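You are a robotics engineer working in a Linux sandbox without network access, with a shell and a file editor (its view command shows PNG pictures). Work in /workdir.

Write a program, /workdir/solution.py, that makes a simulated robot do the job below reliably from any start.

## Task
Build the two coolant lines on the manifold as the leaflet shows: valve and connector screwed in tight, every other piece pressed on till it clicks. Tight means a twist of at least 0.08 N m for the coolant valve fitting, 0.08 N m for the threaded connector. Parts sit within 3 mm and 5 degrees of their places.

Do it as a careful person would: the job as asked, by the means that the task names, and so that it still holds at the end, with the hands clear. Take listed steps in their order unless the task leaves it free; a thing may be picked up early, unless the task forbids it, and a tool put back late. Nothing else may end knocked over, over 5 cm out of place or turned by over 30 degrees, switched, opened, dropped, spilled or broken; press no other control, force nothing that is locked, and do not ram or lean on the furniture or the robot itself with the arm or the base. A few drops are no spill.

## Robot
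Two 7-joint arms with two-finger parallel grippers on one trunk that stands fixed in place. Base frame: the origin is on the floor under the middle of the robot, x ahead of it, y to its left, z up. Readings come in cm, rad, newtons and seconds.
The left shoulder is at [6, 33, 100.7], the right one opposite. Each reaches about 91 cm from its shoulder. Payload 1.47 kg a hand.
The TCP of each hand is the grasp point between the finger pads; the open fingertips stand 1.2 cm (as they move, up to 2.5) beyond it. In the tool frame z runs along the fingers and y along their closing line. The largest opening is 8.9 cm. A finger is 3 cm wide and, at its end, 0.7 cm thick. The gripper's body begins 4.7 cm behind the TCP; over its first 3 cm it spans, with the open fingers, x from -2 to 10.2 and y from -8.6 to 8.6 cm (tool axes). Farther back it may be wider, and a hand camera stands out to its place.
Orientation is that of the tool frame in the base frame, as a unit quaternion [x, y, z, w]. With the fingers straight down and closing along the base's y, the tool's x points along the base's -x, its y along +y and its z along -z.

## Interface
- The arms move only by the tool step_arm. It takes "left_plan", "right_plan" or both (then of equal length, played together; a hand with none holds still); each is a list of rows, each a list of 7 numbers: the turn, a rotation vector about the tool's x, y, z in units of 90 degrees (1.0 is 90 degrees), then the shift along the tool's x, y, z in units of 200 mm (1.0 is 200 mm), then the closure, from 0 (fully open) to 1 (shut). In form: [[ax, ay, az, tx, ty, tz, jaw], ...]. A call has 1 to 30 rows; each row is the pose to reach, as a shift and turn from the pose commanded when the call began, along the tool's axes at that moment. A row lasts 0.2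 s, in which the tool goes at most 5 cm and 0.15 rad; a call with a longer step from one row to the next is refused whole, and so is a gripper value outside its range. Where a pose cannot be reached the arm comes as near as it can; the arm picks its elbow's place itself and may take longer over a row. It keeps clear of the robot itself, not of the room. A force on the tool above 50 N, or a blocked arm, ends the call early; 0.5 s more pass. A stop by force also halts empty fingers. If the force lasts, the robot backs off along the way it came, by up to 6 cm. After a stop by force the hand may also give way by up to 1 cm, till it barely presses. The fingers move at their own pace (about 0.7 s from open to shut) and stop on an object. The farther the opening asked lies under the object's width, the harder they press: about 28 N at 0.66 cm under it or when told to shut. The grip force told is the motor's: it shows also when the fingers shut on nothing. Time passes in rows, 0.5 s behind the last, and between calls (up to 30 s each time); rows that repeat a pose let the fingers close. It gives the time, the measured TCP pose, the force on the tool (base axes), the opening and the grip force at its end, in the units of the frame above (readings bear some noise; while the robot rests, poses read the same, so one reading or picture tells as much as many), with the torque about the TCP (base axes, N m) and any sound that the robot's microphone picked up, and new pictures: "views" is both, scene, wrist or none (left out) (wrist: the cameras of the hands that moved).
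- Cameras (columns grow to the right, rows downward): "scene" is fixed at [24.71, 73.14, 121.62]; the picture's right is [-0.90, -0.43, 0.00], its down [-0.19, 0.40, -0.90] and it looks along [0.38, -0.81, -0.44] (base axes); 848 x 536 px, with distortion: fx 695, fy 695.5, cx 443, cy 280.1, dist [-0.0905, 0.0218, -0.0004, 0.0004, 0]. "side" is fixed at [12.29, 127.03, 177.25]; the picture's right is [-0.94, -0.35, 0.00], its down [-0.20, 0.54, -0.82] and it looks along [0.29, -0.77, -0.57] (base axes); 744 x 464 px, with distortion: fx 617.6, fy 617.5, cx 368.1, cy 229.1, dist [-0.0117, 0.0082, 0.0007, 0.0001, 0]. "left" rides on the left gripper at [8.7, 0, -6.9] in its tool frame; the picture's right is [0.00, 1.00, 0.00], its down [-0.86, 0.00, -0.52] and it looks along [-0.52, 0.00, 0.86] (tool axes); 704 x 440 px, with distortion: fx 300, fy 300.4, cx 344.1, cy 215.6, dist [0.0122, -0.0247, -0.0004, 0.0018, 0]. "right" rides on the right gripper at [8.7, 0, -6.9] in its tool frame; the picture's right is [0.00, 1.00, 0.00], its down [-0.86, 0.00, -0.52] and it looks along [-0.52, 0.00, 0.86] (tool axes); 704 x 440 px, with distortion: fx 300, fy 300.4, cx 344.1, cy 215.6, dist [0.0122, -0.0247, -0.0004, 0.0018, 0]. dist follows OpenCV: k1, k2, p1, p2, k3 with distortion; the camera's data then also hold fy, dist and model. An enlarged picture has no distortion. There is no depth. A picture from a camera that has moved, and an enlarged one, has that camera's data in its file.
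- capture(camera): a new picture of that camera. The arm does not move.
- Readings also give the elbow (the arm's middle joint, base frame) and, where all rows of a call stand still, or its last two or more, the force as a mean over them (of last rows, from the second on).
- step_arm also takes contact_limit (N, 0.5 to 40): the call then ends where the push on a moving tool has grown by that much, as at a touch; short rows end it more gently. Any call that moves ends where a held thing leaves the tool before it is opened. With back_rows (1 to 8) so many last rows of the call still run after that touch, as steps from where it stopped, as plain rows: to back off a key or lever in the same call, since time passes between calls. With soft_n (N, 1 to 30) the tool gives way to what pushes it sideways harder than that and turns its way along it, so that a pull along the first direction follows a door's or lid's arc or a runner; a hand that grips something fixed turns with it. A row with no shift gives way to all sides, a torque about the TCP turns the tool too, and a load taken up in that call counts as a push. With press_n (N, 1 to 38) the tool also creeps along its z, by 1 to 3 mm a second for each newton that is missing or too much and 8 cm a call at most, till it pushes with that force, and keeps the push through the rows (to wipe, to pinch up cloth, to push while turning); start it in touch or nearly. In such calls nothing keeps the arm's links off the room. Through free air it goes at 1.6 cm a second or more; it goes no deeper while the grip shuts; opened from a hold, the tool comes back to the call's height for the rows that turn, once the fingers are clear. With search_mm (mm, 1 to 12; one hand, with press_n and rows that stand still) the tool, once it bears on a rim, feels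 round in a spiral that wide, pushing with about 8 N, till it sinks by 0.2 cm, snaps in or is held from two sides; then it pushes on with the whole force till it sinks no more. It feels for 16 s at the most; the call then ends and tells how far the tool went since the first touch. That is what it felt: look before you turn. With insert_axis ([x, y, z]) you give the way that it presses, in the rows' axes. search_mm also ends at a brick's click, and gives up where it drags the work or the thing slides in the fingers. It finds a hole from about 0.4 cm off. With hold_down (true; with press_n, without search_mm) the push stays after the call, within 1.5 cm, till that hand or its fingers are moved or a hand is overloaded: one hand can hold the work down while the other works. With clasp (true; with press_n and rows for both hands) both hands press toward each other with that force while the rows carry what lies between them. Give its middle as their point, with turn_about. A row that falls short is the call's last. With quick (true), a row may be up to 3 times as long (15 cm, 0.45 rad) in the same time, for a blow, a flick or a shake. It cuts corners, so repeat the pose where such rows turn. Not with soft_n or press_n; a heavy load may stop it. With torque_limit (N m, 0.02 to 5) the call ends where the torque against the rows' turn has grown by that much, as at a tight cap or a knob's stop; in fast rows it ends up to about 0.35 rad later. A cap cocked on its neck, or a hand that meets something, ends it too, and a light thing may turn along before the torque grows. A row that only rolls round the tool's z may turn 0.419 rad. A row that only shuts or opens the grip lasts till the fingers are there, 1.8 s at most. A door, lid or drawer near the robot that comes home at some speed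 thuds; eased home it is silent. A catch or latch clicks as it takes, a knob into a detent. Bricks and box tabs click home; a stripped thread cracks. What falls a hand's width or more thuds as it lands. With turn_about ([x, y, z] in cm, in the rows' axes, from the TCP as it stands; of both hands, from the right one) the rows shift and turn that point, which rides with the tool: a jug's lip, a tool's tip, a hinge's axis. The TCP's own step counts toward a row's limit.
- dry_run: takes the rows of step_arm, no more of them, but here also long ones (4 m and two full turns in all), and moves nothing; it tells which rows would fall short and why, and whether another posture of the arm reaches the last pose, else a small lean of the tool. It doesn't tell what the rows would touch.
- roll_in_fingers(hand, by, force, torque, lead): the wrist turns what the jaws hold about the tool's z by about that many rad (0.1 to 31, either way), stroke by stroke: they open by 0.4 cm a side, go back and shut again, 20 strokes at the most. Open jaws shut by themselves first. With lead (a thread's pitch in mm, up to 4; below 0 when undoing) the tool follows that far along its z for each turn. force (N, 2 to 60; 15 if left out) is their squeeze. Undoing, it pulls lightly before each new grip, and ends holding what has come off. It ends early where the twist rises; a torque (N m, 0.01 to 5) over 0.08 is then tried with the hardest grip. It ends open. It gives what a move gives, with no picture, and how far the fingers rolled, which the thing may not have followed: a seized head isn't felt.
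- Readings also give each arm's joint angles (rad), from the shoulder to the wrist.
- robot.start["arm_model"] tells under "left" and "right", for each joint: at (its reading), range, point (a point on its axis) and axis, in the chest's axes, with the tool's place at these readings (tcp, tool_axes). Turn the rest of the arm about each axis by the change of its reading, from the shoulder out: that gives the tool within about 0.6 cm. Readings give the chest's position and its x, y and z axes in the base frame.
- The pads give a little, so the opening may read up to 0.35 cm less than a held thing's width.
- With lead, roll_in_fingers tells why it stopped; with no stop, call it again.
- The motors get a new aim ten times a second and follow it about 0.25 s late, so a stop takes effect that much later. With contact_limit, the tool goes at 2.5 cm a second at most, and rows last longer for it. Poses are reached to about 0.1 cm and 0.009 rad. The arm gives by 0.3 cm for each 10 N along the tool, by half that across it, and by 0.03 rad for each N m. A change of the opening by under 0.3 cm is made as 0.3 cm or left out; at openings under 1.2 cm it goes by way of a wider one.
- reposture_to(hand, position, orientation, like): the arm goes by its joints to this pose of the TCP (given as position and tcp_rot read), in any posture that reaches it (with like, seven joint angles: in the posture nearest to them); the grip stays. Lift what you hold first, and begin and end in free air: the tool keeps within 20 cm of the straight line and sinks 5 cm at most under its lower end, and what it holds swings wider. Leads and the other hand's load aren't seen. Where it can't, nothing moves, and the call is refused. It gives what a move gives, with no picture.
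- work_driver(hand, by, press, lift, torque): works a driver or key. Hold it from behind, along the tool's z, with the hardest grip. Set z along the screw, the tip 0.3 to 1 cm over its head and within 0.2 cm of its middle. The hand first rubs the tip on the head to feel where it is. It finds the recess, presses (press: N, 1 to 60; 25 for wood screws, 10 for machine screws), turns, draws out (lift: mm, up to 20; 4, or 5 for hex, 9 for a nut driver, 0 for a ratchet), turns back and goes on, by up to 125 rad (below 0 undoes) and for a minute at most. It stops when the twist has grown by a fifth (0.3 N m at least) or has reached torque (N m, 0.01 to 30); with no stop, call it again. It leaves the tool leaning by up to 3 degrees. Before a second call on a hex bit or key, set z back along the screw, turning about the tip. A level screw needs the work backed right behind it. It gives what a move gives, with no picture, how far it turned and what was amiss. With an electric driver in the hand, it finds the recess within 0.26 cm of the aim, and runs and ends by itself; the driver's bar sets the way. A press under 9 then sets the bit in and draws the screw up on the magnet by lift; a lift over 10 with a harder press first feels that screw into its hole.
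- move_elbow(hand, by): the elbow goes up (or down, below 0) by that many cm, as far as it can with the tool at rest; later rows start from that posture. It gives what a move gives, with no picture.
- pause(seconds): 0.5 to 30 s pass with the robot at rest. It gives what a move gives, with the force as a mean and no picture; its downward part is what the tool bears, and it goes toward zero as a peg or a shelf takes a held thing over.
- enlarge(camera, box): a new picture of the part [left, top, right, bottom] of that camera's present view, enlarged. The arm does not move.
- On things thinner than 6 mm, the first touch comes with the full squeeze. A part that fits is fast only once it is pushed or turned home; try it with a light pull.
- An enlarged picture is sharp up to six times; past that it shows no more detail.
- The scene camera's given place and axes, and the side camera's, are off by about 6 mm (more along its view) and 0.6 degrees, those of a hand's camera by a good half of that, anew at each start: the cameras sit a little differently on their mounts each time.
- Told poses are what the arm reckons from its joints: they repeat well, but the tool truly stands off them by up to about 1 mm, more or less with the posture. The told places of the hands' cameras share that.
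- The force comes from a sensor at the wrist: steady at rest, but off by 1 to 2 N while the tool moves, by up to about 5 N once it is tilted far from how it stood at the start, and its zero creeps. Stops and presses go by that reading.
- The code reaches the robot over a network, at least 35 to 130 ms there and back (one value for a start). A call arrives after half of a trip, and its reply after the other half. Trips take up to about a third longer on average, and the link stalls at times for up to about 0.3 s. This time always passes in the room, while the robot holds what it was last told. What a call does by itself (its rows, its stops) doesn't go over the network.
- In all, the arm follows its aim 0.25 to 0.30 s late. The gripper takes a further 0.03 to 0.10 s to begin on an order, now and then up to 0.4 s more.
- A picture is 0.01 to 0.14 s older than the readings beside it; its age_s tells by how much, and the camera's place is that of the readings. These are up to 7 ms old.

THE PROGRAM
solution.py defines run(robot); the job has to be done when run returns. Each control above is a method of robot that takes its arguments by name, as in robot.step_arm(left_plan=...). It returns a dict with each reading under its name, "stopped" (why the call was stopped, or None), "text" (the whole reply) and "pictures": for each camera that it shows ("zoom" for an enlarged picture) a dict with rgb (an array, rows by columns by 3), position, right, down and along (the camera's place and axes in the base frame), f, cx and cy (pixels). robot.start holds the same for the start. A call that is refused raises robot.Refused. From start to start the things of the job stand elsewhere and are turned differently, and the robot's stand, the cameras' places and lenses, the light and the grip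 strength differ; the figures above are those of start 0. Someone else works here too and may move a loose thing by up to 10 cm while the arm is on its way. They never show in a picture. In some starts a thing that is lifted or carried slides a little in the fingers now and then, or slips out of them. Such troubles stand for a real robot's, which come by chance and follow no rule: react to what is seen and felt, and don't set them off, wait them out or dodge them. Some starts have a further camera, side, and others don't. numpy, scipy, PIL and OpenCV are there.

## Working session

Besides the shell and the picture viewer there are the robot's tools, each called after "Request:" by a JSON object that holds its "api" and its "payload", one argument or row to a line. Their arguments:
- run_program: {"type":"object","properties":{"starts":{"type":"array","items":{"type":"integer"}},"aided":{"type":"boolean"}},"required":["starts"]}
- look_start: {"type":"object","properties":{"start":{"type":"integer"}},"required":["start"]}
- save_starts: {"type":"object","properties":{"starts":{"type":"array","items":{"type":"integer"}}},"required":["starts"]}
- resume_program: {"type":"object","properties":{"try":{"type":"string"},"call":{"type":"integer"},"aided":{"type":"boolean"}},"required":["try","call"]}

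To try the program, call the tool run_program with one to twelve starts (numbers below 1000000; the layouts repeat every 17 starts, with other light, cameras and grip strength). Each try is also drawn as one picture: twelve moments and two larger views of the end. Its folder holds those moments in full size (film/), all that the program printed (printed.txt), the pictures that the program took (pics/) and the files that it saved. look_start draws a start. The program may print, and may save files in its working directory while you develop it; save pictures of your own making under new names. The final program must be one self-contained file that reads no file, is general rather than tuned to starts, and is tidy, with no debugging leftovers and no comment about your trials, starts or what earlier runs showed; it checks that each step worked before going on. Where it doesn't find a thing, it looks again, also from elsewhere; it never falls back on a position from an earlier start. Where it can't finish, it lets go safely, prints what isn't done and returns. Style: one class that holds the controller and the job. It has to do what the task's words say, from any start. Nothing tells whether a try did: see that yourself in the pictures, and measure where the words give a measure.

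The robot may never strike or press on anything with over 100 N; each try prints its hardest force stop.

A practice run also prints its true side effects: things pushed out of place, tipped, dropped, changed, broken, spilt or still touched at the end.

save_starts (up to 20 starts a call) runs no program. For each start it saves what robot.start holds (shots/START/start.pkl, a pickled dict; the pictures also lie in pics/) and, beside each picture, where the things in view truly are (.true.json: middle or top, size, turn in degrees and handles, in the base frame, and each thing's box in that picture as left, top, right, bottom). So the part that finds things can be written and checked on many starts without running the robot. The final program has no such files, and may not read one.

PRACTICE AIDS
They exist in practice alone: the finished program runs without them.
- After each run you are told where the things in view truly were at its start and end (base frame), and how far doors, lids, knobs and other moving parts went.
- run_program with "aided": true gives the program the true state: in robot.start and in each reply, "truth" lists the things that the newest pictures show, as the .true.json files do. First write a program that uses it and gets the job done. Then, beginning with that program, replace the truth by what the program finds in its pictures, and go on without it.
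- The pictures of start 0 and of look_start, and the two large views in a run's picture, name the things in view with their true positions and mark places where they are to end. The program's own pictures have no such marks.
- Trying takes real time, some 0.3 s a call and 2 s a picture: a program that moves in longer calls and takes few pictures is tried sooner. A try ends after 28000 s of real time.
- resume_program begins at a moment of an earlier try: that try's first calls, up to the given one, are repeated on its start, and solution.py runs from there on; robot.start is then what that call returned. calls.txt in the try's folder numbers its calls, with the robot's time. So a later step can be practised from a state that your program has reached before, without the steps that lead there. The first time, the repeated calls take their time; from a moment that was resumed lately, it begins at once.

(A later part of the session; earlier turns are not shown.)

Request:
{"api": "run_program", "payload": {
  "starts": [110,116,100,101,102,103,104,106,108,109,112,115]
}}

```text
start 110: the program ran to its end; ended at 2341 s after 1239 calls; force stops 0; side effects: none; picture: runs/074_start110/film.png
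truly, at the start (base frame, cm): coolant valve fitting middle [64.3, 4.4, 72.9], turned 70.0 degrees; threaded connector middle [74.4, -13.5, 73.0], turned 2.0 degrees; short hose piece middle [53.1, 18.1, 74.0], turned -60.0 degrees; two-way branch middle [74.0, 19.4, 72.9], turned 176.0 degrees; round nozzle middle [60.4, 21.6, 73.8], turned -81.0 degrees; round nozzle middle [80.1, -20.9, 72.8], turned -29.0 degrees; long hose piece middle [70.0, -11.9, 73.0], turned 13.0 degrees; flat nozzle middle [72.5, -6.4, 72.8], turned -81.0 degrees; knurled chuck nut middle [58.2, 31.7, 74.3], turned -90.0 degrees; hose board middle [60.1, 19.1, 73.0], turned -91.0 degrees; door middle [-5.0, -62.2, 99.9], turned to 0.0 degrees (shut 0.0, open 100.0); depth stop middle [64.8, 31.7, 74.5], turned -90.0 degrees; chuck parts board middle [64.0, 31.7, 73.2], turned -90.0 degrees; long steel blank middle [70.6, 31.7, 77.2], turned -90.0 degrees; spares box middle [63.0, -51.8, 74.2], turned -3.0 degrees; spares box middle [62.0, -42.8, 74.2], turned 4.0 degrees
truly, at the end (base frame, cm): coolant valve fitting middle [61.5, -1.2, 77.4], turned -90.0 degrees; threaded connector middle [62.0, -8.4, 76.5], turned 73.0 degrees; short hose piece middle [62.0, -8.4, 79.6], turned -162.0 degrees; two-way branch middle [62.0, -8.4, 83.1], turned 90.0 degrees; round nozzle middle [62.0, -10.4, 86.0], turned -178.0 degrees; round nozzle middle [62.0, -6.4, 85.9], turned -108.0 degrees; long hose piece middle [62.0, -1.2, 83.1], turned -168.0 degrees; flat nozzle middle [62.0, -1.2, 87.8], turned -91.0 degrees; knurled chuck nut middle [58.2, 31.7, 74.3], turned -90.0 degrees; spares box middle [62.0, -42.8, 74.2], turned 4.0 degrees; depth stop middle [64.8, 31.7, 74.5], turned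 -90.0 degrees; spares box middle [63.0, -51.8, 74.2], turned -3.0 degrees; chuck parts board middle [64.0, 31.7, 73.2], turned -90.0 degrees; long steel blank middle [70.6, 31.7, 77.2], turned -90.0 degrees; hose board middle [60.1, 19.1, 73.0], turned -91.0 degrees
truly, parts that move: door turns from 0 (shut) to 100 (open) degrees: 0 at the start, 0 to 0 on the way, 0 at the end
Setback: the arm did not get through: stopped in row 7 (right hand): the held thing left the tool; the commanded pose is now the measured one.
Both coolant lines are built.

start 116: the program ran to its end; ended at 2332 s after 1187 calls; force stops 0; side effects: none; picture: runs/074_start116/film.png
truly, at the start (base frame, cm): coolant valve fitting middle [62.6, 16.4, 72.9], turned 22.0 degrees; threaded connector middle [61.4, -0.9, 73.0], turned 161.0 degrees; short hose piece middle [57.2, 35.5, 73.0], turned 75.0 degrees; two-way branch middle [76.9, -3.9, 72.9], turned -122.0 degrees; round nozzle middle [79.1, 33.1, 72.8], turned 59.0 degrees; round nozzle middle [65.4, -3.1, 72.8], turned 66.0 degrees; long hose piece middle [76.3, -22.8, 73.0], turned 86.0 degrees; flat nozzle middle [78.8, -16.3, 72.8], turned 11.0 degrees; hose board middle [67.0, -17.3, 73.0], turned -90.0 degrees; spares box middle [67.0, -32.8, 74.2], turned 4.0 degrees; knurled chuck nut middle [63.2, 41.7, 74.3], turned -90.0 degrees
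truly, at the end (base frame, cm): coolant valve fitting middle [66.5, 8.8, 77.4], turned -89.0 degrees; threaded connector middle [67.0, 1.6, 76.5], turned 124.0 degrees; short hose piece middle [67.0, 1.6, 79.6], turned -167.0 degrees; two-way branch middle [67.0, 1.6, 83.1], turned 92.0 degrees; round nozzle middle [66.9, 3.6, 86.0], turned 175.0 degrees; round nozzle middle [67.1, -0.4, 86.0], turned -140.0 degrees; long hose piece middle [67.0, 8.8, 83.1], turned -169.0 degrees; flat nozzle middle [67.0, 8.8, 87.8], turned 90.0 degrees; knurled chuck nut middle [63.2, 41.7, 74.3], turned -90.0 degrees; spares box middle [67.0, -32.8, 74.2], turned 4.0 degrees; depth stop middle [69.8, 41.7, 74.5], turned -90.0 degrees; hose board middle [67.0, -17.3, 73.0], turned -90.0 degrees; chuck parts board middle [69.0, 41.7, 73.2], turned -90.0 degrees; spares box middle [68.0, -41.8, 74.2], turned -3.0 degrees; hose board middle [67.7, 28.3, 73.0], turned -94.0 degrees; long steel blank middle [75.6, 41.7, 77.2], turned -90.0 degrees
Setback: the branch is not where it was.
Both coolant lines are built.

start 100: the program ran to its end; ended at 2502 s after 1159 calls; force stops 0; side effects: none; picture: runs/074_start100/film.png
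truly, at the start (base frame, cm): coolant valve fitting middle [73.4, 8.6, 72.9], turned 13.0 degrees; threaded connector middle [57.6, 6.1, 73.0], turned -122.0 degrees; short hose piece middle [60.2, 15.2, 73.0], turned 141.0 degrees; two-way branch middle [71.5, -3.6, 72.9], turned 104.0 degrees; round nozzle middle [76.7, 12.8, 72.8], turned -167.0 degrees; round nozzle middle [75.0, -26.6, 72.8], turned 41.0 degrees; long hose piece middle [64.6, -4.8, 73.0], turned -135.0 degrees; flat nozzle middle [61.3, 6.0, 72.8], turned 95.0 degrees; hose board middle [67.0, 27.7, 73.0], turned -90.0 degrees; knurled chuck nut middle [63.2, 41.7, 74.3], turned -90.0 degrees; hose board middle [67.0, -17.3, 73.0], turned -90.0 degrees; spares box middle [67.0, -32.8, 74.2], turned 4.0 degrees; depth stop middle [69.8, 41.7, 74.5], turned -90.0 degrees
truly, at the end (base frame, cm): coolant valve fitting middle [66.5, 8.8, 77.4], turned -90.0 degrees; threaded connector middle [67.0, 1.6, 76.5], turned 123.0 degrees; short hose piece middle [67.0, 1.6, 79.6], turned 169.0 degrees; two-way branch middle [67.0, 1.6, 83.1], turned 92.0 degrees; round nozzle middle [67.1, -0.4, 86.0], turned -171.0 degrees; round nozzle middle [67.0, 3.6, 86.0], turned 13.0 degrees; long hose piece middle [67.0, 8.8, 83.1], turned 24.0 degrees; flat nozzle middle [67.0, 8.8, 87.8], turned 90.0 degrees; knurled chuck nut middle [63.2, 41.7, 74.3], turned -90.0 degrees; spares box middle [67.0, -32.8, 74.2], turned 4.0 degrees; depth stop middle [69.8, 41.7, 74.5], turned -90.0 degrees; hose board middle [67.0, -17.3, 73.0], turned -90.0 degrees; spares box middle [68.0, -41.8, 74.2], turned -3.0 degrees; chuck parts board middle [69.0, 41.7, 73.2], turned -90.0 degrees; hose board middle [67.0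, 27.7, 73.0], turned -90.0 degrees; long steel blank middle [75.6, 41.7, 77.2], turned -90.0 degrees
Setback: the round nozzle is not where it was.
Both coolant lines are built.

start 101: the program ran to its end; ended at 2251 s after 1154 calls; force stops 0; side effects: none; picture: runs/074_start101/film.png
truly, at the start (base frame, cm): coolant valve fitting middle [54.7, 0.0, 72.9], turned 88.0 degrees; threaded connector middle [75.6, 9.2, 73.0], turned 55.0 degrees; short hose piece middle [72.9, -10.4, 73.0], turned 20.0 degrees; two-way branch middle [63.0, 15.9, 74.0], turned 140.0 degrees; round nozzle middle [77.1, 13.9, 72.8], turned -65.0 degrees; round nozzle middle [71.9, -3.9, 72.8], turned 152.0 degrees; long hose piece middle [56.7, -10.1, 73.0], turned 168.0 degrees; flat nozzle middle [58.9, -30.3, 72.9], turned 86.0 degrees; hose board middle [60.0, 17.4, 73.0], turned -86.0 degrees; knurled chuck nut middle [58.2, 36.7, 74.3], turned -90.0 degrees; hose board middle [63.9, -23.1, 73.0], turned -115.0 degrees; depth stop middle [64.8, 36.7, 74.5], turned -90.0 degrees; spares box middle [62.0, -37.8, 74.2], turned 4.0 degrees; chuck parts board middle [64.0, 36.7, 73.2], turned -90.0 degrees; long steel blank middle [70.6, 36.7, 77.2], turned -90.0 degrees; spares box middle [63.0, -46.8, 74.2], turned -3.0 degrees
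truly, at the end (base frame, cm): coolant valve fitting middle [61.5, 3.8, 77.4], turned -90.0 degrees; threaded connector middle [62.0, -3.4, 76.5], turned 15.0 degrees; short hose piece middle [62.0, -3.4, 79.6], turned -159.0 degrees; two-way branch middle [62.0, -3.4, 83.1], turned 89.0 degrees; round nozzle middle [61.9, -5.4, 86.0], turned -178.0 degrees; round nozzle middle [62.0, -1.4, 85.9], turned -151.0 degrees; long hose piece middle [62.0, 3.8, 83.1], turned -172.0 degrees; flat nozzle middle [62.0, 3.8, 87.8], turned 89.0 degrees; knurled chuck nut middle [58.2, 36.7, 74.3], turned -90.0 degrees; spares box middle [62.0, -37.8, 74.2], turned 4.0 degrees; depth stop middle [64.8, 36.7, 74.5], turned -90.0 degrees; hose board middle [63.9, -23.1, 73.0], turned -115.0 degrees; chuck parts board middle [64.0, 36.7, 73.2], turned -90.0 degrees; long steel blank middle [70.6, 36.7, 77.2], turned -90.0 degrees; spares box middle [63.0, -46.8, 74.2], turned -3.0 degrees; hose board middle [60.0, 17.4, 73.0], turned -86.0 degrees
Setback: the connector did not find its place.
Setback: the arm does not take the posture.
Both coolant lines are built.

start 102: the program ran to its end; ended at 2082 s after 1030 calls; force stops 0; side effects: none; picture: runs/074_start102/film.png
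truly, at the start (base frame, cm): coolant valve fitting middle [52.1, 17.0, 72.9], turned -149.0 degrees; threaded connector middle [61.8, -3.1, 73.0], turned 103.0 degrees; short hose piece middle [60.2, -6.9, 73.0], turned 15.0 degrees; two-way branch middle [63.4, 23.3, 73.9], turned 179.0 degrees; round nozzle middle [68.2, 15.7, 72.8], turned -95.0 degrees; round nozzle middle [60.0, 14.8, 72.8], turned 27.0 degrees; long hose piece middle [74.7, 11.9, 73.0], turned 12.0 degrees; flat nozzle middle [54.9, 10.9, 72.8], turned -21.0 degrees; hose board middle [62.0, -17.3, 73.0], turned -90.0 degrees; spares box middle [62.0, -32.8, 74.2], turned 4.0 degrees; knurled chuck nut middle [58.2, 41.7, 74.3], turned -90.0 degrees; hose board middle [64.1, 27.7, 73.0], turned -92.0 degrees; depth stop middle [64.8, 41.7, 74.5], turned -90.0 degrees; spares box middle [63.0, -41.8, 74.2], turned -3.0 degrees; chuck parts board middle [64.0, 41.7, 73.2], turned -90.0 degrees; long steel blank middle [70.6, 41.7, 77.2], turned -90.0 degrees
truly, at the end (base frame, cm): coolant valve fitting middle [61.5, 8.8, 77.4], turned -89.0 degrees; threaded connector middle [62.0, 1.6, 76.5], turned 75.0 degrees; short hose piece middle [62.0, 1.6, 79.6], turned -172.0 degrees; two-way branch middle [62.0, 1.6, 83.1], turned 90.0 degrees; round nozzle middle [62.0, 3.6, 86.0], turned -177.0 degrees; round nozzle middle [62.0, -0.4, 86.0], turned 22.0 degrees; long hose piece middle [62.0, 8.8, 83.1], turned -176.0 degrees; flat nozzle middle [62.0, 8.8, 87.8], turned 90.0 degrees; knurled chuck nut middle [58.2, 41.7, 74.3], turned -90.0 degrees; spares box middle [62.0, -32.8, 74.2], turned 4.0 degrees; depth stop middle [64.8, 41.7, 74.5], turned -90.0 degrees; chuck parts board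 middle [64.0, 41.7, 73.2], turned -90.0 degrees; hose board middle [62.0, -17.3, 73.0], turned -90.0 degrees; spares box middle [63.0, -41.8, 74.2], turned -3.0 degrees; long steel blank middle [70.6, 41.7, 77.2], turned -90.0 degrees; hose board middle [64.1, 27.7, 73.0], turned -92.0 degrees
Setback: the short hose has been moved.
Both coolant lines are built.

start 103: the program ran to its end; ended at 2257 s after 1148 calls; force stops 0; side effects: none; picture: runs/074_start103/film.png
truly, at the start (base frame, cm): coolant valve fitting middle [56.3, 18.9, 72.9], turned -36.0 degrees; threaded connector middle [57.2, -4.4, 73.0], turned 69.0 degrees; short hose piece middle [73.4, 11.2, 73.0], turned 24.0 degrees; two-way branch middle [80.6, 18.2, 72.9], turned 7.0 degrees; round nozzle middle [61.5, 3.9, 72.8], turned 82.0 degrees; round nozzle middle [57.5, -20.4, 72.8], turned 177.0 degrees; long hose piece middle [66.8, -5.8, 73.0], turned -60.0 degrees; flat nozzle middle [61.0, 10.2, 72.8], turned 169.0 degrees; knurled chuck nut middle [63.2, 41.7, 74.3], turned -90.0 degrees; hose board middle [66.6, 27.1, 73.0], turned -96.0 degrees; depth stop middle [69.8, 41.7, 74.5], turned -90.0 degrees; long steel blank middle [75.6, 41.7, 77.2], turned -90.0 degrees; chuck parts board middle [69.0, 41.7, 73.2], turned -90.0 degrees; hose board middle [68.5, -18.3, 73.0], turned -105.0 degrees; spares box middle [67.0, -32.8, 74.2], turned 4.0 degrees; spares box middle [68.0, -41.8, 74.2], turned -3.0 degrees
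truly, at the end (base frame, cm): coolant valve fitting middle [66.5, 8.8, 77.4], turned -90.0 degrees; threaded connector middle [67.0, 1.6, 76.5], turned 77.0 degrees; short hose piece middle [67.0, 1.6, 79.6], turned -58.0 degrees; two-way branch middle [67.0, 1.6, 83.1], turned 90.0 degrees; round nozzle middle [67.0, -0.4, 86.0], turned 163.0 degrees; round nozzle middle [67.0, 3.6, 86.0], turned 65.0 degrees; long hose piece middle [67.0, 8.8, 83.1], turned -104.0 degrees; flat nozzle middle [67.0, 8.8, 87.8], turned 90.0 degrees; knurled chuck nut middle [63.2, 41.7, 74.3], turned -90.0 degrees; spares box middle [67.0, -32.8, 74.2], turned 4.0 degrees; depth stop middle [69.8, 41.7, 74.5], turned -90.0 degrees; chuck parts board middle [69.0, 41.7, 73.2], turned -90.0 degrees; spares box middle [68.0, -41.8, 74.2], turned -3.0 degrees; hose board middle [68.5, -18.3, 73.0], turned -105.0 degrees; hose board middle [66.6, 27.1, 73.0], turned -96.0 degrees; long steel blank middle [75.6, 41.7, 77.2], turned -90.0 degrees
Both coolant lines are built.

start 104: the program ran to its end; ended at 2022 s after 1052 calls; force stops 0; side effects: none; picture: runs/074_start104/film.png
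truly, at the start (base frame, cm): coolant valve fitting middle [74.0, 21.5, 72.9], turned -178.0 degrees; threaded connector middle [56.1, -3.8, 73.0], turned -156.0 degrees; short hose piece middle [62.5, -9.6, 73.0], turned -134.0 degrees; two-way branch middle [67.1, 5.6, 73.2], turned -179.0 degrees; round nozzle middle [50.4, -7.4, 72.8], turned -168.0 degrees; round nozzle middle [60.7, -21.9, 73.8], turned 33.0 degrees; long hose piece middle [74.2, -14.6, 73.0], turned -159.0 degrees; flat nozzle middle [71.9, -7.4, 72.8], turned 49.0 degrees; hose board middle [62.0, 22.7, 73.0], turned -90.0 degrees; knurled chuck nut middle [58.2, 36.7, 74.3], turned -90.0 degrees; depth stop middle [64.8, 36.7, 74.5], turned -90.0 degrees; chuck parts board middle [64.0, 36.7, 73.2], turned -90.0 degrees; long steel blank middle [70.6, 36.7, 77.2], turned -90.0 degrees; hose board middle [60.0, -20.5, 73.0], turned -93.0 degrees; spares box middle [62.0, -37.8, 74.2], turned 4.0 degrees
truly, at the end (base frame, cm): coolant valve fitting middle [61.5, 3.8, 77.4], turned -90.0 degrees; threaded connector middle [62.0, -3.4, 76.5], turned 91.0 degrees; short hose piece middle [62.0, -3.4, 79.6], turned 92.0 degrees; two-way branch middle [62.0, -3.4, 83.1], turned -88.0 degrees; round nozzle middle [62.1, -5.4, 86.0], turned -175.0 degrees; round nozzle middle [61.9, -1.4, 86.0], turned 160.0 degrees; long hose piece middle [62.0, 3.8, 83.1], turned -136.0 degrees; flat nozzle middle [62.0, 3.8, 87.8], turned 91.0 degrees; knurled chuck nut middle [58.2, 36.7, 74.3], turned -90.0 degrees; hose board middle [60.0, -20.5, 73.0], turned -93.0 degrees; spares box middle [62.0, -37.8, 74.2], turned 4.0 degrees; depth stop middle [64.8, 36.7, 74.5], turned -90.0 degrees; chuck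 parts board middle [64.0, 36.7, 73.2], turned -90.0 degrees; long steel blank middle [70.6, 36.7, 77.2], turned -90.0 degrees; spares box middle [63.0, -46.8, 74.2], turned -3.0 degrees; hose board middle [62.0, 22.7, 73.0], turned -90.0 degrees
Setback: the arm did not get through: stopped in row 8 (left hand): the held thing left the tool; the commanded pose is now the measured one.
Setback: the long hose is not where it was.
Both coolant lines are built.

start 106: the program ran to its end; ended at 2440 s after 1107 calls; force stops 0; side effects: none; picture: runs/074_start106/film.png
truly, at the start (base frame, cm): coolant valve fitting middle [46.7, -33.5, 73.2], turned -39.0 degrees; threaded connector middle [33.3, -60.8, 74.0], turned 44.0 degrees; short hose piece middle [50.4, -24.8, 73.0], turned 81.0 degrees; two-way branch middle [62.1, -39.1, 72.9], turned -52.0 degrees; round nozzle middle [58.3, -31.5, 72.8], turned -134.0 degrees; round nozzle middle [41.2, -42.8, 72.8], turned -51.0 degrees; long hose piece middle [35.8, -51.5, 74.0], turned 50.0 degrees; flat nozzle middle [46.8, -51.5, 72.8], turned -150.0 degrees; coolant line leaflet middle [61.2, -58.6, 86.7], turned -136.0 degrees; hose board middle [38.4, -57.6, 73.0], turned -139.0 degrees; spares box middle [24.2, -63.5, 74.2], turned -41.0 degrees; spares box middle [33.1, -73.0, 74.2], turned -47.0 degrees; hose board middle [65.3, -27.3, 73.0], turned -136.0 degrees; spares box middle [18.6, -70.6, 74.2], turned -48.0 degrees; spares box middle [27.3, -79.5, 74.2], turned -42.0 degrees
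truly, at the end (base frame, cm): coolant valve fitting middle [53.3, -33.7, 77.4], turned -134.0 degrees; threaded connector middle [48.5, -39.2, 76.5], turned 29.0 degrees; short hose piece middle [48.5, -39.2, 79.6], turned 133.0 degrees; two-way branch middle [48.5, -39.2, 83.1], turned 45.0 degrees; round nozzle middle [47.1, -40.5, 86.0], turned 137.0 degrees; round nozzle middle [49.9, -37.7, 86.0], turned -54.0 degrees; long hose piece middle [53.6, -34.1, 83.1], turned 128.0 degrees; flat nozzle middle [53.6, -34.1, 87.8], turned 44.0 degrees; coolant line leaflet middle [61.2, -58.6, 86.7], turned -136.0 degrees; hose board middle [38.4, -57.6, 73.0], turned -139.0 degrees; spares box middle [24.2, -63.5, 74.2], turned -41.0 degrees; hose board middle [65.3, -27.3, 73.0], turned -136.0 degrees
Setback: the hand was held up on its way.
Setback: the arm did not get through: stopped in row 6 (right hand): the held thing left the tool; the commanded pose is now the measured one.
Both coolant lines are built.

start 108: the program ran to its end; ended at 2606 s after 1227 calls; force stops 0; side effects: none; picture: runs/074_start108/film.png
truly, at the start (base frame, cm): coolant valve fitting middle [53.2, -23.7, 72.9], turned -142.0 degrees; threaded connector middle [42.0, -65.1, 73.0], turned -131.0 degrees; short hose piece middle [55.4, -42.8, 73.0], turned 41.0 degrees; two-way branch middle [57.5, -37.6, 73.1], turned 132.0 degrees; round nozzle middle [62.1, -26.5, 72.8], turned 33.0 degrees; round nozzle middle [37.2, -45.2, 73.8], turned 67.0 degrees; long hose piece middle [24.5, -51.0, 73.0], turned 32.0 degrees; flat nozzle middle [43.2, -36.9, 72.9], turned 127.0 degrees; knurled chuck nut middle [74.2, -8.1, 74.3], turned -135.0 degrees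; hose board middle [39.5, -49.2, 73.0], turned -138.0 degrees; spares box middle [24.2, -63.5, 74.2], turned -41.0 degrees; spares box middle [33.1, -73.0, 74.2], turned -47.0 degrees; hose board middle [69.0, -20.6, 73.0], turned -136.0 degrees; depth stop middle [78.8, -12.8, 74.5], turned -135.0 degrees; chuck parts board middle [78.3, -12.2, 73.2], turned -135.0 degrees; spares box middle [18.6, -70.6, 74.2], turned -48.0 degrees
truly, at the end (base frame, cm): coolant valve fitting middle [53.3, -33.7, 77.4], turned -134.0 degrees; threaded connector middle [48.5, -39.2, 76.5], turned -31.0 degrees; short hose piece middle [48.5, -39.2, 79.6], turned 156.0 degrees; two-way branch middle [48.5, -39.2, 83.1], turned 45.0 degrees; round nozzle middle [49.9, -37.7, 86.0], turned -132.0 degrees; round nozzle middle [47.1, -40.6, 86.0], turned 105.0 degrees; long hose piece middle [53.6, -34.1, 83.1], turned 81.0 degrees; flat nozzle middle [53.6, -34.1, 87.8], turned 45.0 degrees; hose board middle [39.5, -49.2, 73.0], turned -138.0 degrees; coolant line leaflet middle [67.9, -51.1, 86.7], turned -138.0 degrees; spares box middle [24.2, -63.5, 74.2], turned -41.0 degrees
Setback: the connector does not stand in its place.
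Setback: the flat nozzle does not stand in its place.
Both coolant lines are built.

start 109: the program ran to its end; ended at 2622 s after 1323 calls; force stops 0; side effects: none; picture: runs/074_start109/film.png
truly, at the start (base frame, cm): coolant valve fitting middle [60.4, -43.7, 72.9], turned 101.0 degrees; threaded connector middle [64.4, -31.4, 73.0], turned 99.0 degrees; short hose piece middle [72.8, -13.3, 73.0], turned 37.0 degrees; two-way branch middle [60.0, -29.2, 72.9], turned -100.0 degrees; round nozzle middle [73.0, -30.8, 72.8], turned 15.0 degrees; round nozzle middle [46.6, -54.7, 73.8], turned 39.0 degrees; long hose piece middle [50.3, -50.1, 73.5], turned 120.0 degrees; flat nozzle middle [52.3, -20.7, 72.8], turned -139.0 degrees; hose board middle [44.8, -57.1, 73.0], turned -131.0 degrees; coolant line leaflet middle [70.5, -54.5, 86.7], turned -135.0 degrees; spares box middle [24.2, -63.5, 74.2], turned -41.0 degrees; spares box middle [33.1, -73.0, 74.2], turned -47.0 degrees; spares box middle [18.6, -70.6, 74.2], turned -48.0 degrees; knurled chuck nut middle [74.2, -8.1, 74.3], turned -135.0 degrees; spares box middle [27.3, -79.5, 74.2], turned -42.0 degrees; hose board middle [67.0, -20.7, 73.0], turned -135.0 degrees
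truly, at the end (base frame, cm): coolant valve fitting middle [53.3, -33.7, 77.4], turned -135.0 degrees; threaded connector middle [48.5, -39.2, 76.5], turned -93.0 degrees; short hose piece middle [48.5, -39.2, 79.6], turned -46.0 degrees; two-way branch middle [48.5, -39.2, 83.1], turned 45.0 degrees; round nozzle middle [47.1, -40.5, 86.0], turned 89.0 degrees; round nozzle middle [49.9, -37.7, 86.0], turned 45.0 degrees; long hose piece middle [53.6, -34.1, 83.1], turned 21.0 degrees; flat nozzle middle [53.6, -34.0, 87.8], turned 43.0 degrees; hose board middle [44.8, -57.1, 73.0], turned -131.0 degrees; coolant line leaflet middle [70.5, -54.5, 86.7], turned -135.0 degrees; spares box middle [24.2, -63.5, 74.2], turned -41.0 degrees
Setback: the branch is not where it was.
Setback: the arm did not get through: stopped in row 10 (right hand): the held thing left the tool; the commanded pose is now the measured one.
Setback: the hand was held up on its way.
Setback: the arm did not get through: stopped in row 5 (right hand): the held thing left the tool; the commanded pose is now the measured one.
Both coolant lines are built.

start 112: the program ran to its end; ended at 3584 s after 1817 calls; force stops 0; side effects: none; picture: runs/074_start112/film.png
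truly, at the start (base frame, cm): coolant valve fitting middle [69.5, -1.0, 73.9], turned 99.0 degrees; threaded connector middle [73.9, -15.6, 73.0], turned -20.0 degrees; short hose piece middle [70.2, -5.8, 73.0], turned -179.0 degrees; two-way branch middle [82.6, 21.5, 73.1], turned -77.0 degrees; round nozzle middle [57.8, 9.5, 72.8], turned -179.0 degrees; round nozzle middle [78.3, -18.9, 72.8], turned -81.0 degrees; long hose piece middle [67.4, -26.8, 73.0], turned -121.0 degrees; flat nozzle middle [79.5, -12.5, 72.8], turned -120.0 degrees; hose board middle [65.0, -16.5, 73.0], turned -87.0 degrees; spares box middle [67.0, -32.8, 74.2], turned 4.0 degrees; knurled chuck nut middle [63.2, 41.7, 74.3], turned -90.0 degrees
truly, at the end (base frame, cm): coolant valve fitting middle [66.5, 8.8, 77.4], turned -90.0 degrees; threaded connector middle [67.0, 1.6, 76.5], turned 60.0 degrees; short hose piece middle [67.0, 1.6, 79.6], turned -148.0 degrees; two-way branch middle [67.0, 1.6, 83.1], turned 90.0 degrees; round nozzle middle [67.0, -0.4, 86.0], turned -169.0 degrees; round nozzle middle [67.0, 3.6, 86.0], turned -178.0 degrees; long hose piece middle [67.0, 8.8, 83.1], turned -12.0 degrees; flat nozzle middle [67.0, 8.8, 87.8], turned -89.0 degrees; knurled chuck nut middle [63.2, 41.7, 74.3], turned -90.0 degrees; spares box middle [67.0, -32.8, 74.2], turned 4.0 degrees; depth stop middle [69.8, 41.7, 74.5], turned -90.0 degrees; hose board middle [65.0, -16.5, 73.0], turned -87.0 degrees; chuck parts board middle [69.0, 41.7, 73.2], turned -90.0 degrees; spares box middle [68.0, -41.8, 74.2], turned -3.0 degrees; long steel blank middle [75.6, 41.7, 77.2], turned -90.0 degrees
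Setback: the branch is not where it was.
Setback: the arm did not get through: stopped in row 8 (left hand): the held thing left the tool; the commanded pose is now the measured one.
Setback: the arm did not get through: stopped in row 5 (right hand): the held thing left the tool; the commanded pose is now the measured one.
Both coolant lines are built.

start 115: the program ran to its end; ended at 1818 s after 966 calls; force stops 0; side effects: none; picture: runs/074_start115/film.png
truly, at the start (base frame, cm): coolant valve fitting middle [74.1, 16.3, 73.3], turned -68.0 degrees; threaded connector middle [73.9, -24.9, 73.0], turned 0.0 degrees; short hose piece middle [65.1, 10.6, 73.4], turned -155.0 degrees; two-way branch middle [61.7, 19.0, 73.9], turned 108.0 degrees; round nozzle middle [59.8, 4.2, 72.8], turned 155.0 degrees; round nozzle middle [63.5, -17.0, 72.8], turned -121.0 degrees; long hose piece middle [53.4, -37.3, 73.0], turned 87.0 degrees; flat nozzle middle [71.0, -18.8, 72.8], turned 137.0 degrees; hose board middle [63.0, -28.5, 73.0], turned -95.0 degrees; knurled chuck nut middle [58.2, 31.7, 74.3], turned -90.0 degrees; spares box middle [62.0, -42.8, 74.2], turned 4.0 degrees
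truly, at the end (base frame, cm): coolant valve fitting middle [61.5, -1.2, 77.4], turned -91.0 degrees; threaded connector middle [62.0, -8.4, 76.5], turned -105.0 degrees; short hose piece middle [62.0, -8.4, 79.6], turned -130.0 degrees; two-way branch middle [62.0, -8.4, 83.1], turned 91.0 degrees; round nozzle middle [62.0, -10.4, 86.0], turned -51.0 degrees; round nozzle middle [62.0, -6.4, 86.0], turned 129.0 degrees; long hose piece middle [62.0, -1.2, 83.1], turned -162.0 degrees; flat nozzle middle [62.0, -1.2, 87.8], turned 90.0 degrees; knurled chuck nut middle [58.2, 31.7, 74.3], turned -90.0 degrees; spares box middle [62.0, -42.8, 74.2], turned 4.0 degrees; depth stop middle [64.8, 31.7, 74.5], turned -90.0 degrees; hose board middle [63.0, -28.5, 73.0], turned -95.0 degrees; spares box middle [63.0, -51.8, 74.2], turned -3.0 degrees; chuck parts board middle [64.0, 31.7, 73.2], turned -90.0 degrees; long steel blank middle [70.6, 31.7, 77.2], turned -90.0 degrees
Both coolant lines are built.
```

```bash
cd /workdir && ls runs | tail -15 && wc -l solution.py && python3 -m py_compile solution.py && echo ok && grep -n "open(\|imwrite\|np.save\|pickle\|truth" solution.py | head
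```

```text
072_start97
072_start98
072_start99
074_start100
074_start101
074_start102
074_start103
074_start104
074_start106
074_start108
074_start109
074_start110
074_start112
074_start115
074_start116
2458 solution.py
ok
```

View /workdir/runs/074_start112/film.png

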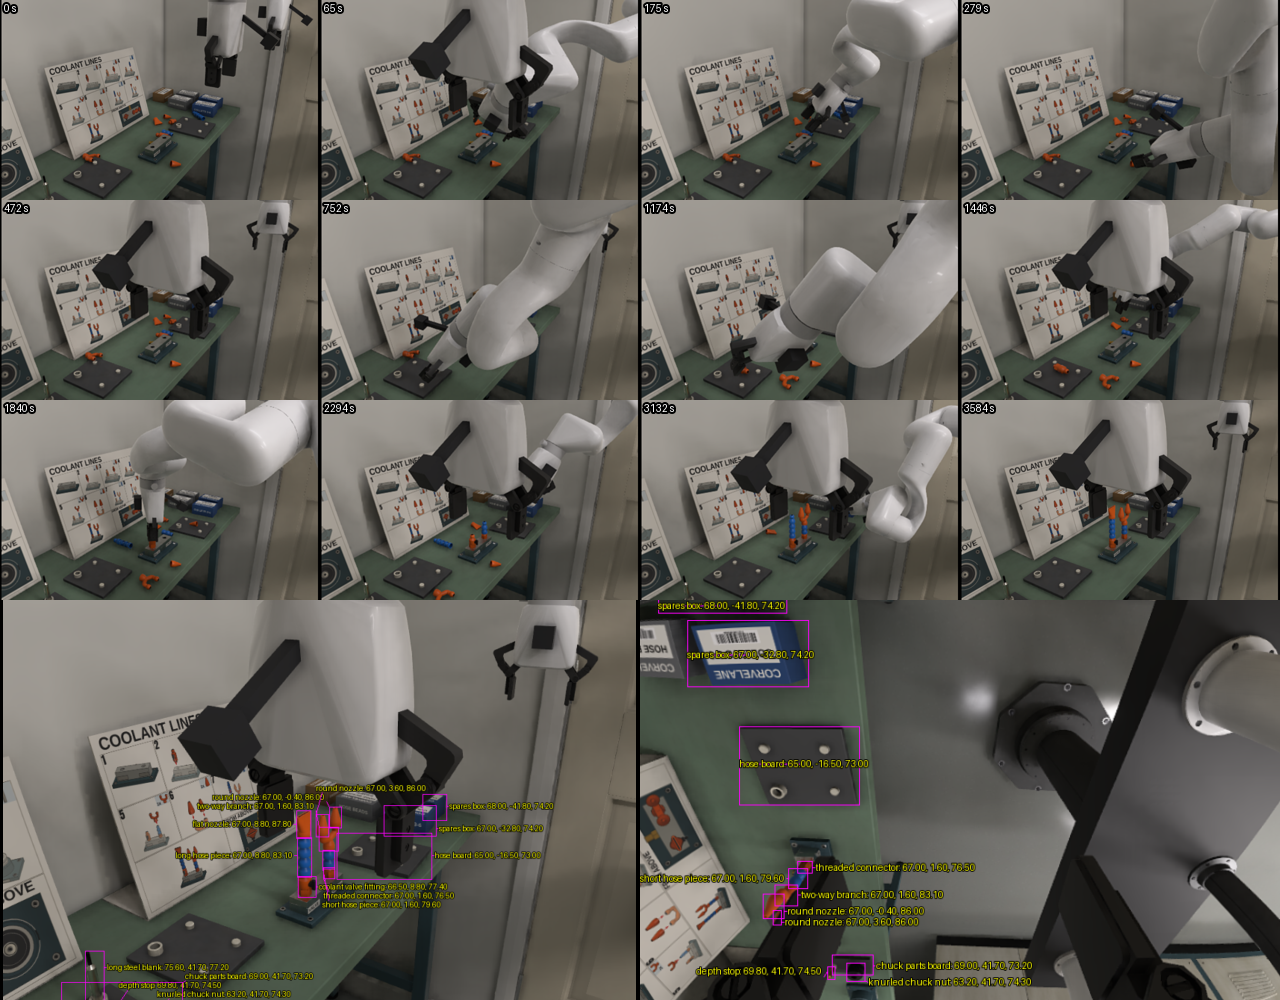

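```bash
cd /workdir && ls runs/074_start112; for s in 110 116 100 101 102 103 104 106 108 109 112 115; do echo "== $s"; cat runs/074_start$s/printed.txt | cut -c1-200 | tail -25; done
```

```text
calls.txt
film
film.png
pics
printed.txt
solution.py
== 110
Setback: the arm did not get through: stopped in row 7 (right hand): the held thing left the tool; the commanded pose is now the measured one.
Both coolant lines are built.
== 116
Setback: the branch is not where it was.
Both coolant lines are built.
== 100
Setback: the round nozzle is not where it was.
Both coolant lines are built.
== 101
Setback: the connector did not find its place.
Setback: the arm does not take the posture.
Both coolant lines are built.
== 102
Setback: the short hose has been moved.
Both coolant lines are built.
== 103
Both coolant lines are built.
== 104
Setback: the arm did not get through: stopped in row 8 (left hand): the held thing left the tool; the commanded pose is now the measured one.
Setback: the long hose is not where it was.
Both coolant lines are built.
== 106
Setback: the hand was held up on its way.
Setback: the arm did not get through: stopped in row 6 (right hand): the held thing left the tool; the commanded pose is now the measured one.
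Both coolant lines are built.
== 108
Setback: the connector does not stand in its place.
Setback: the flat nozzle does not stand in its place.
Both coolant lines are built.
== 109
Setback: the branch is not where it was.
Setback: the arm did not get through: stopped in row 10 (right hand): the held thing left the tool; the commanded pose is now the measured one.
Setback: the hand was held up on its way.
Setback: the arm did not get through: stopped in row 5 (right hand): the held thing left the tool; the commanded pose is now the measured one.
Both coolant lines are built.
== 112
Setback: the branch is not where it was.
Setback: the arm did not get through: stopped in row 8 (left hand): the held thing left the tool; the commanded pose is now the measured one.
Setback: the arm did not get through: stopped in row 5 (right hand): the held thing left the tool; the commanded pose is now the measured one.
Both coolant lines are built.
== 115
Both coolant lines are built.
```

```bash
cd /workdir && cmp solution.py runs/074_start112/solution.py && echo identical
```

```text
identical
```

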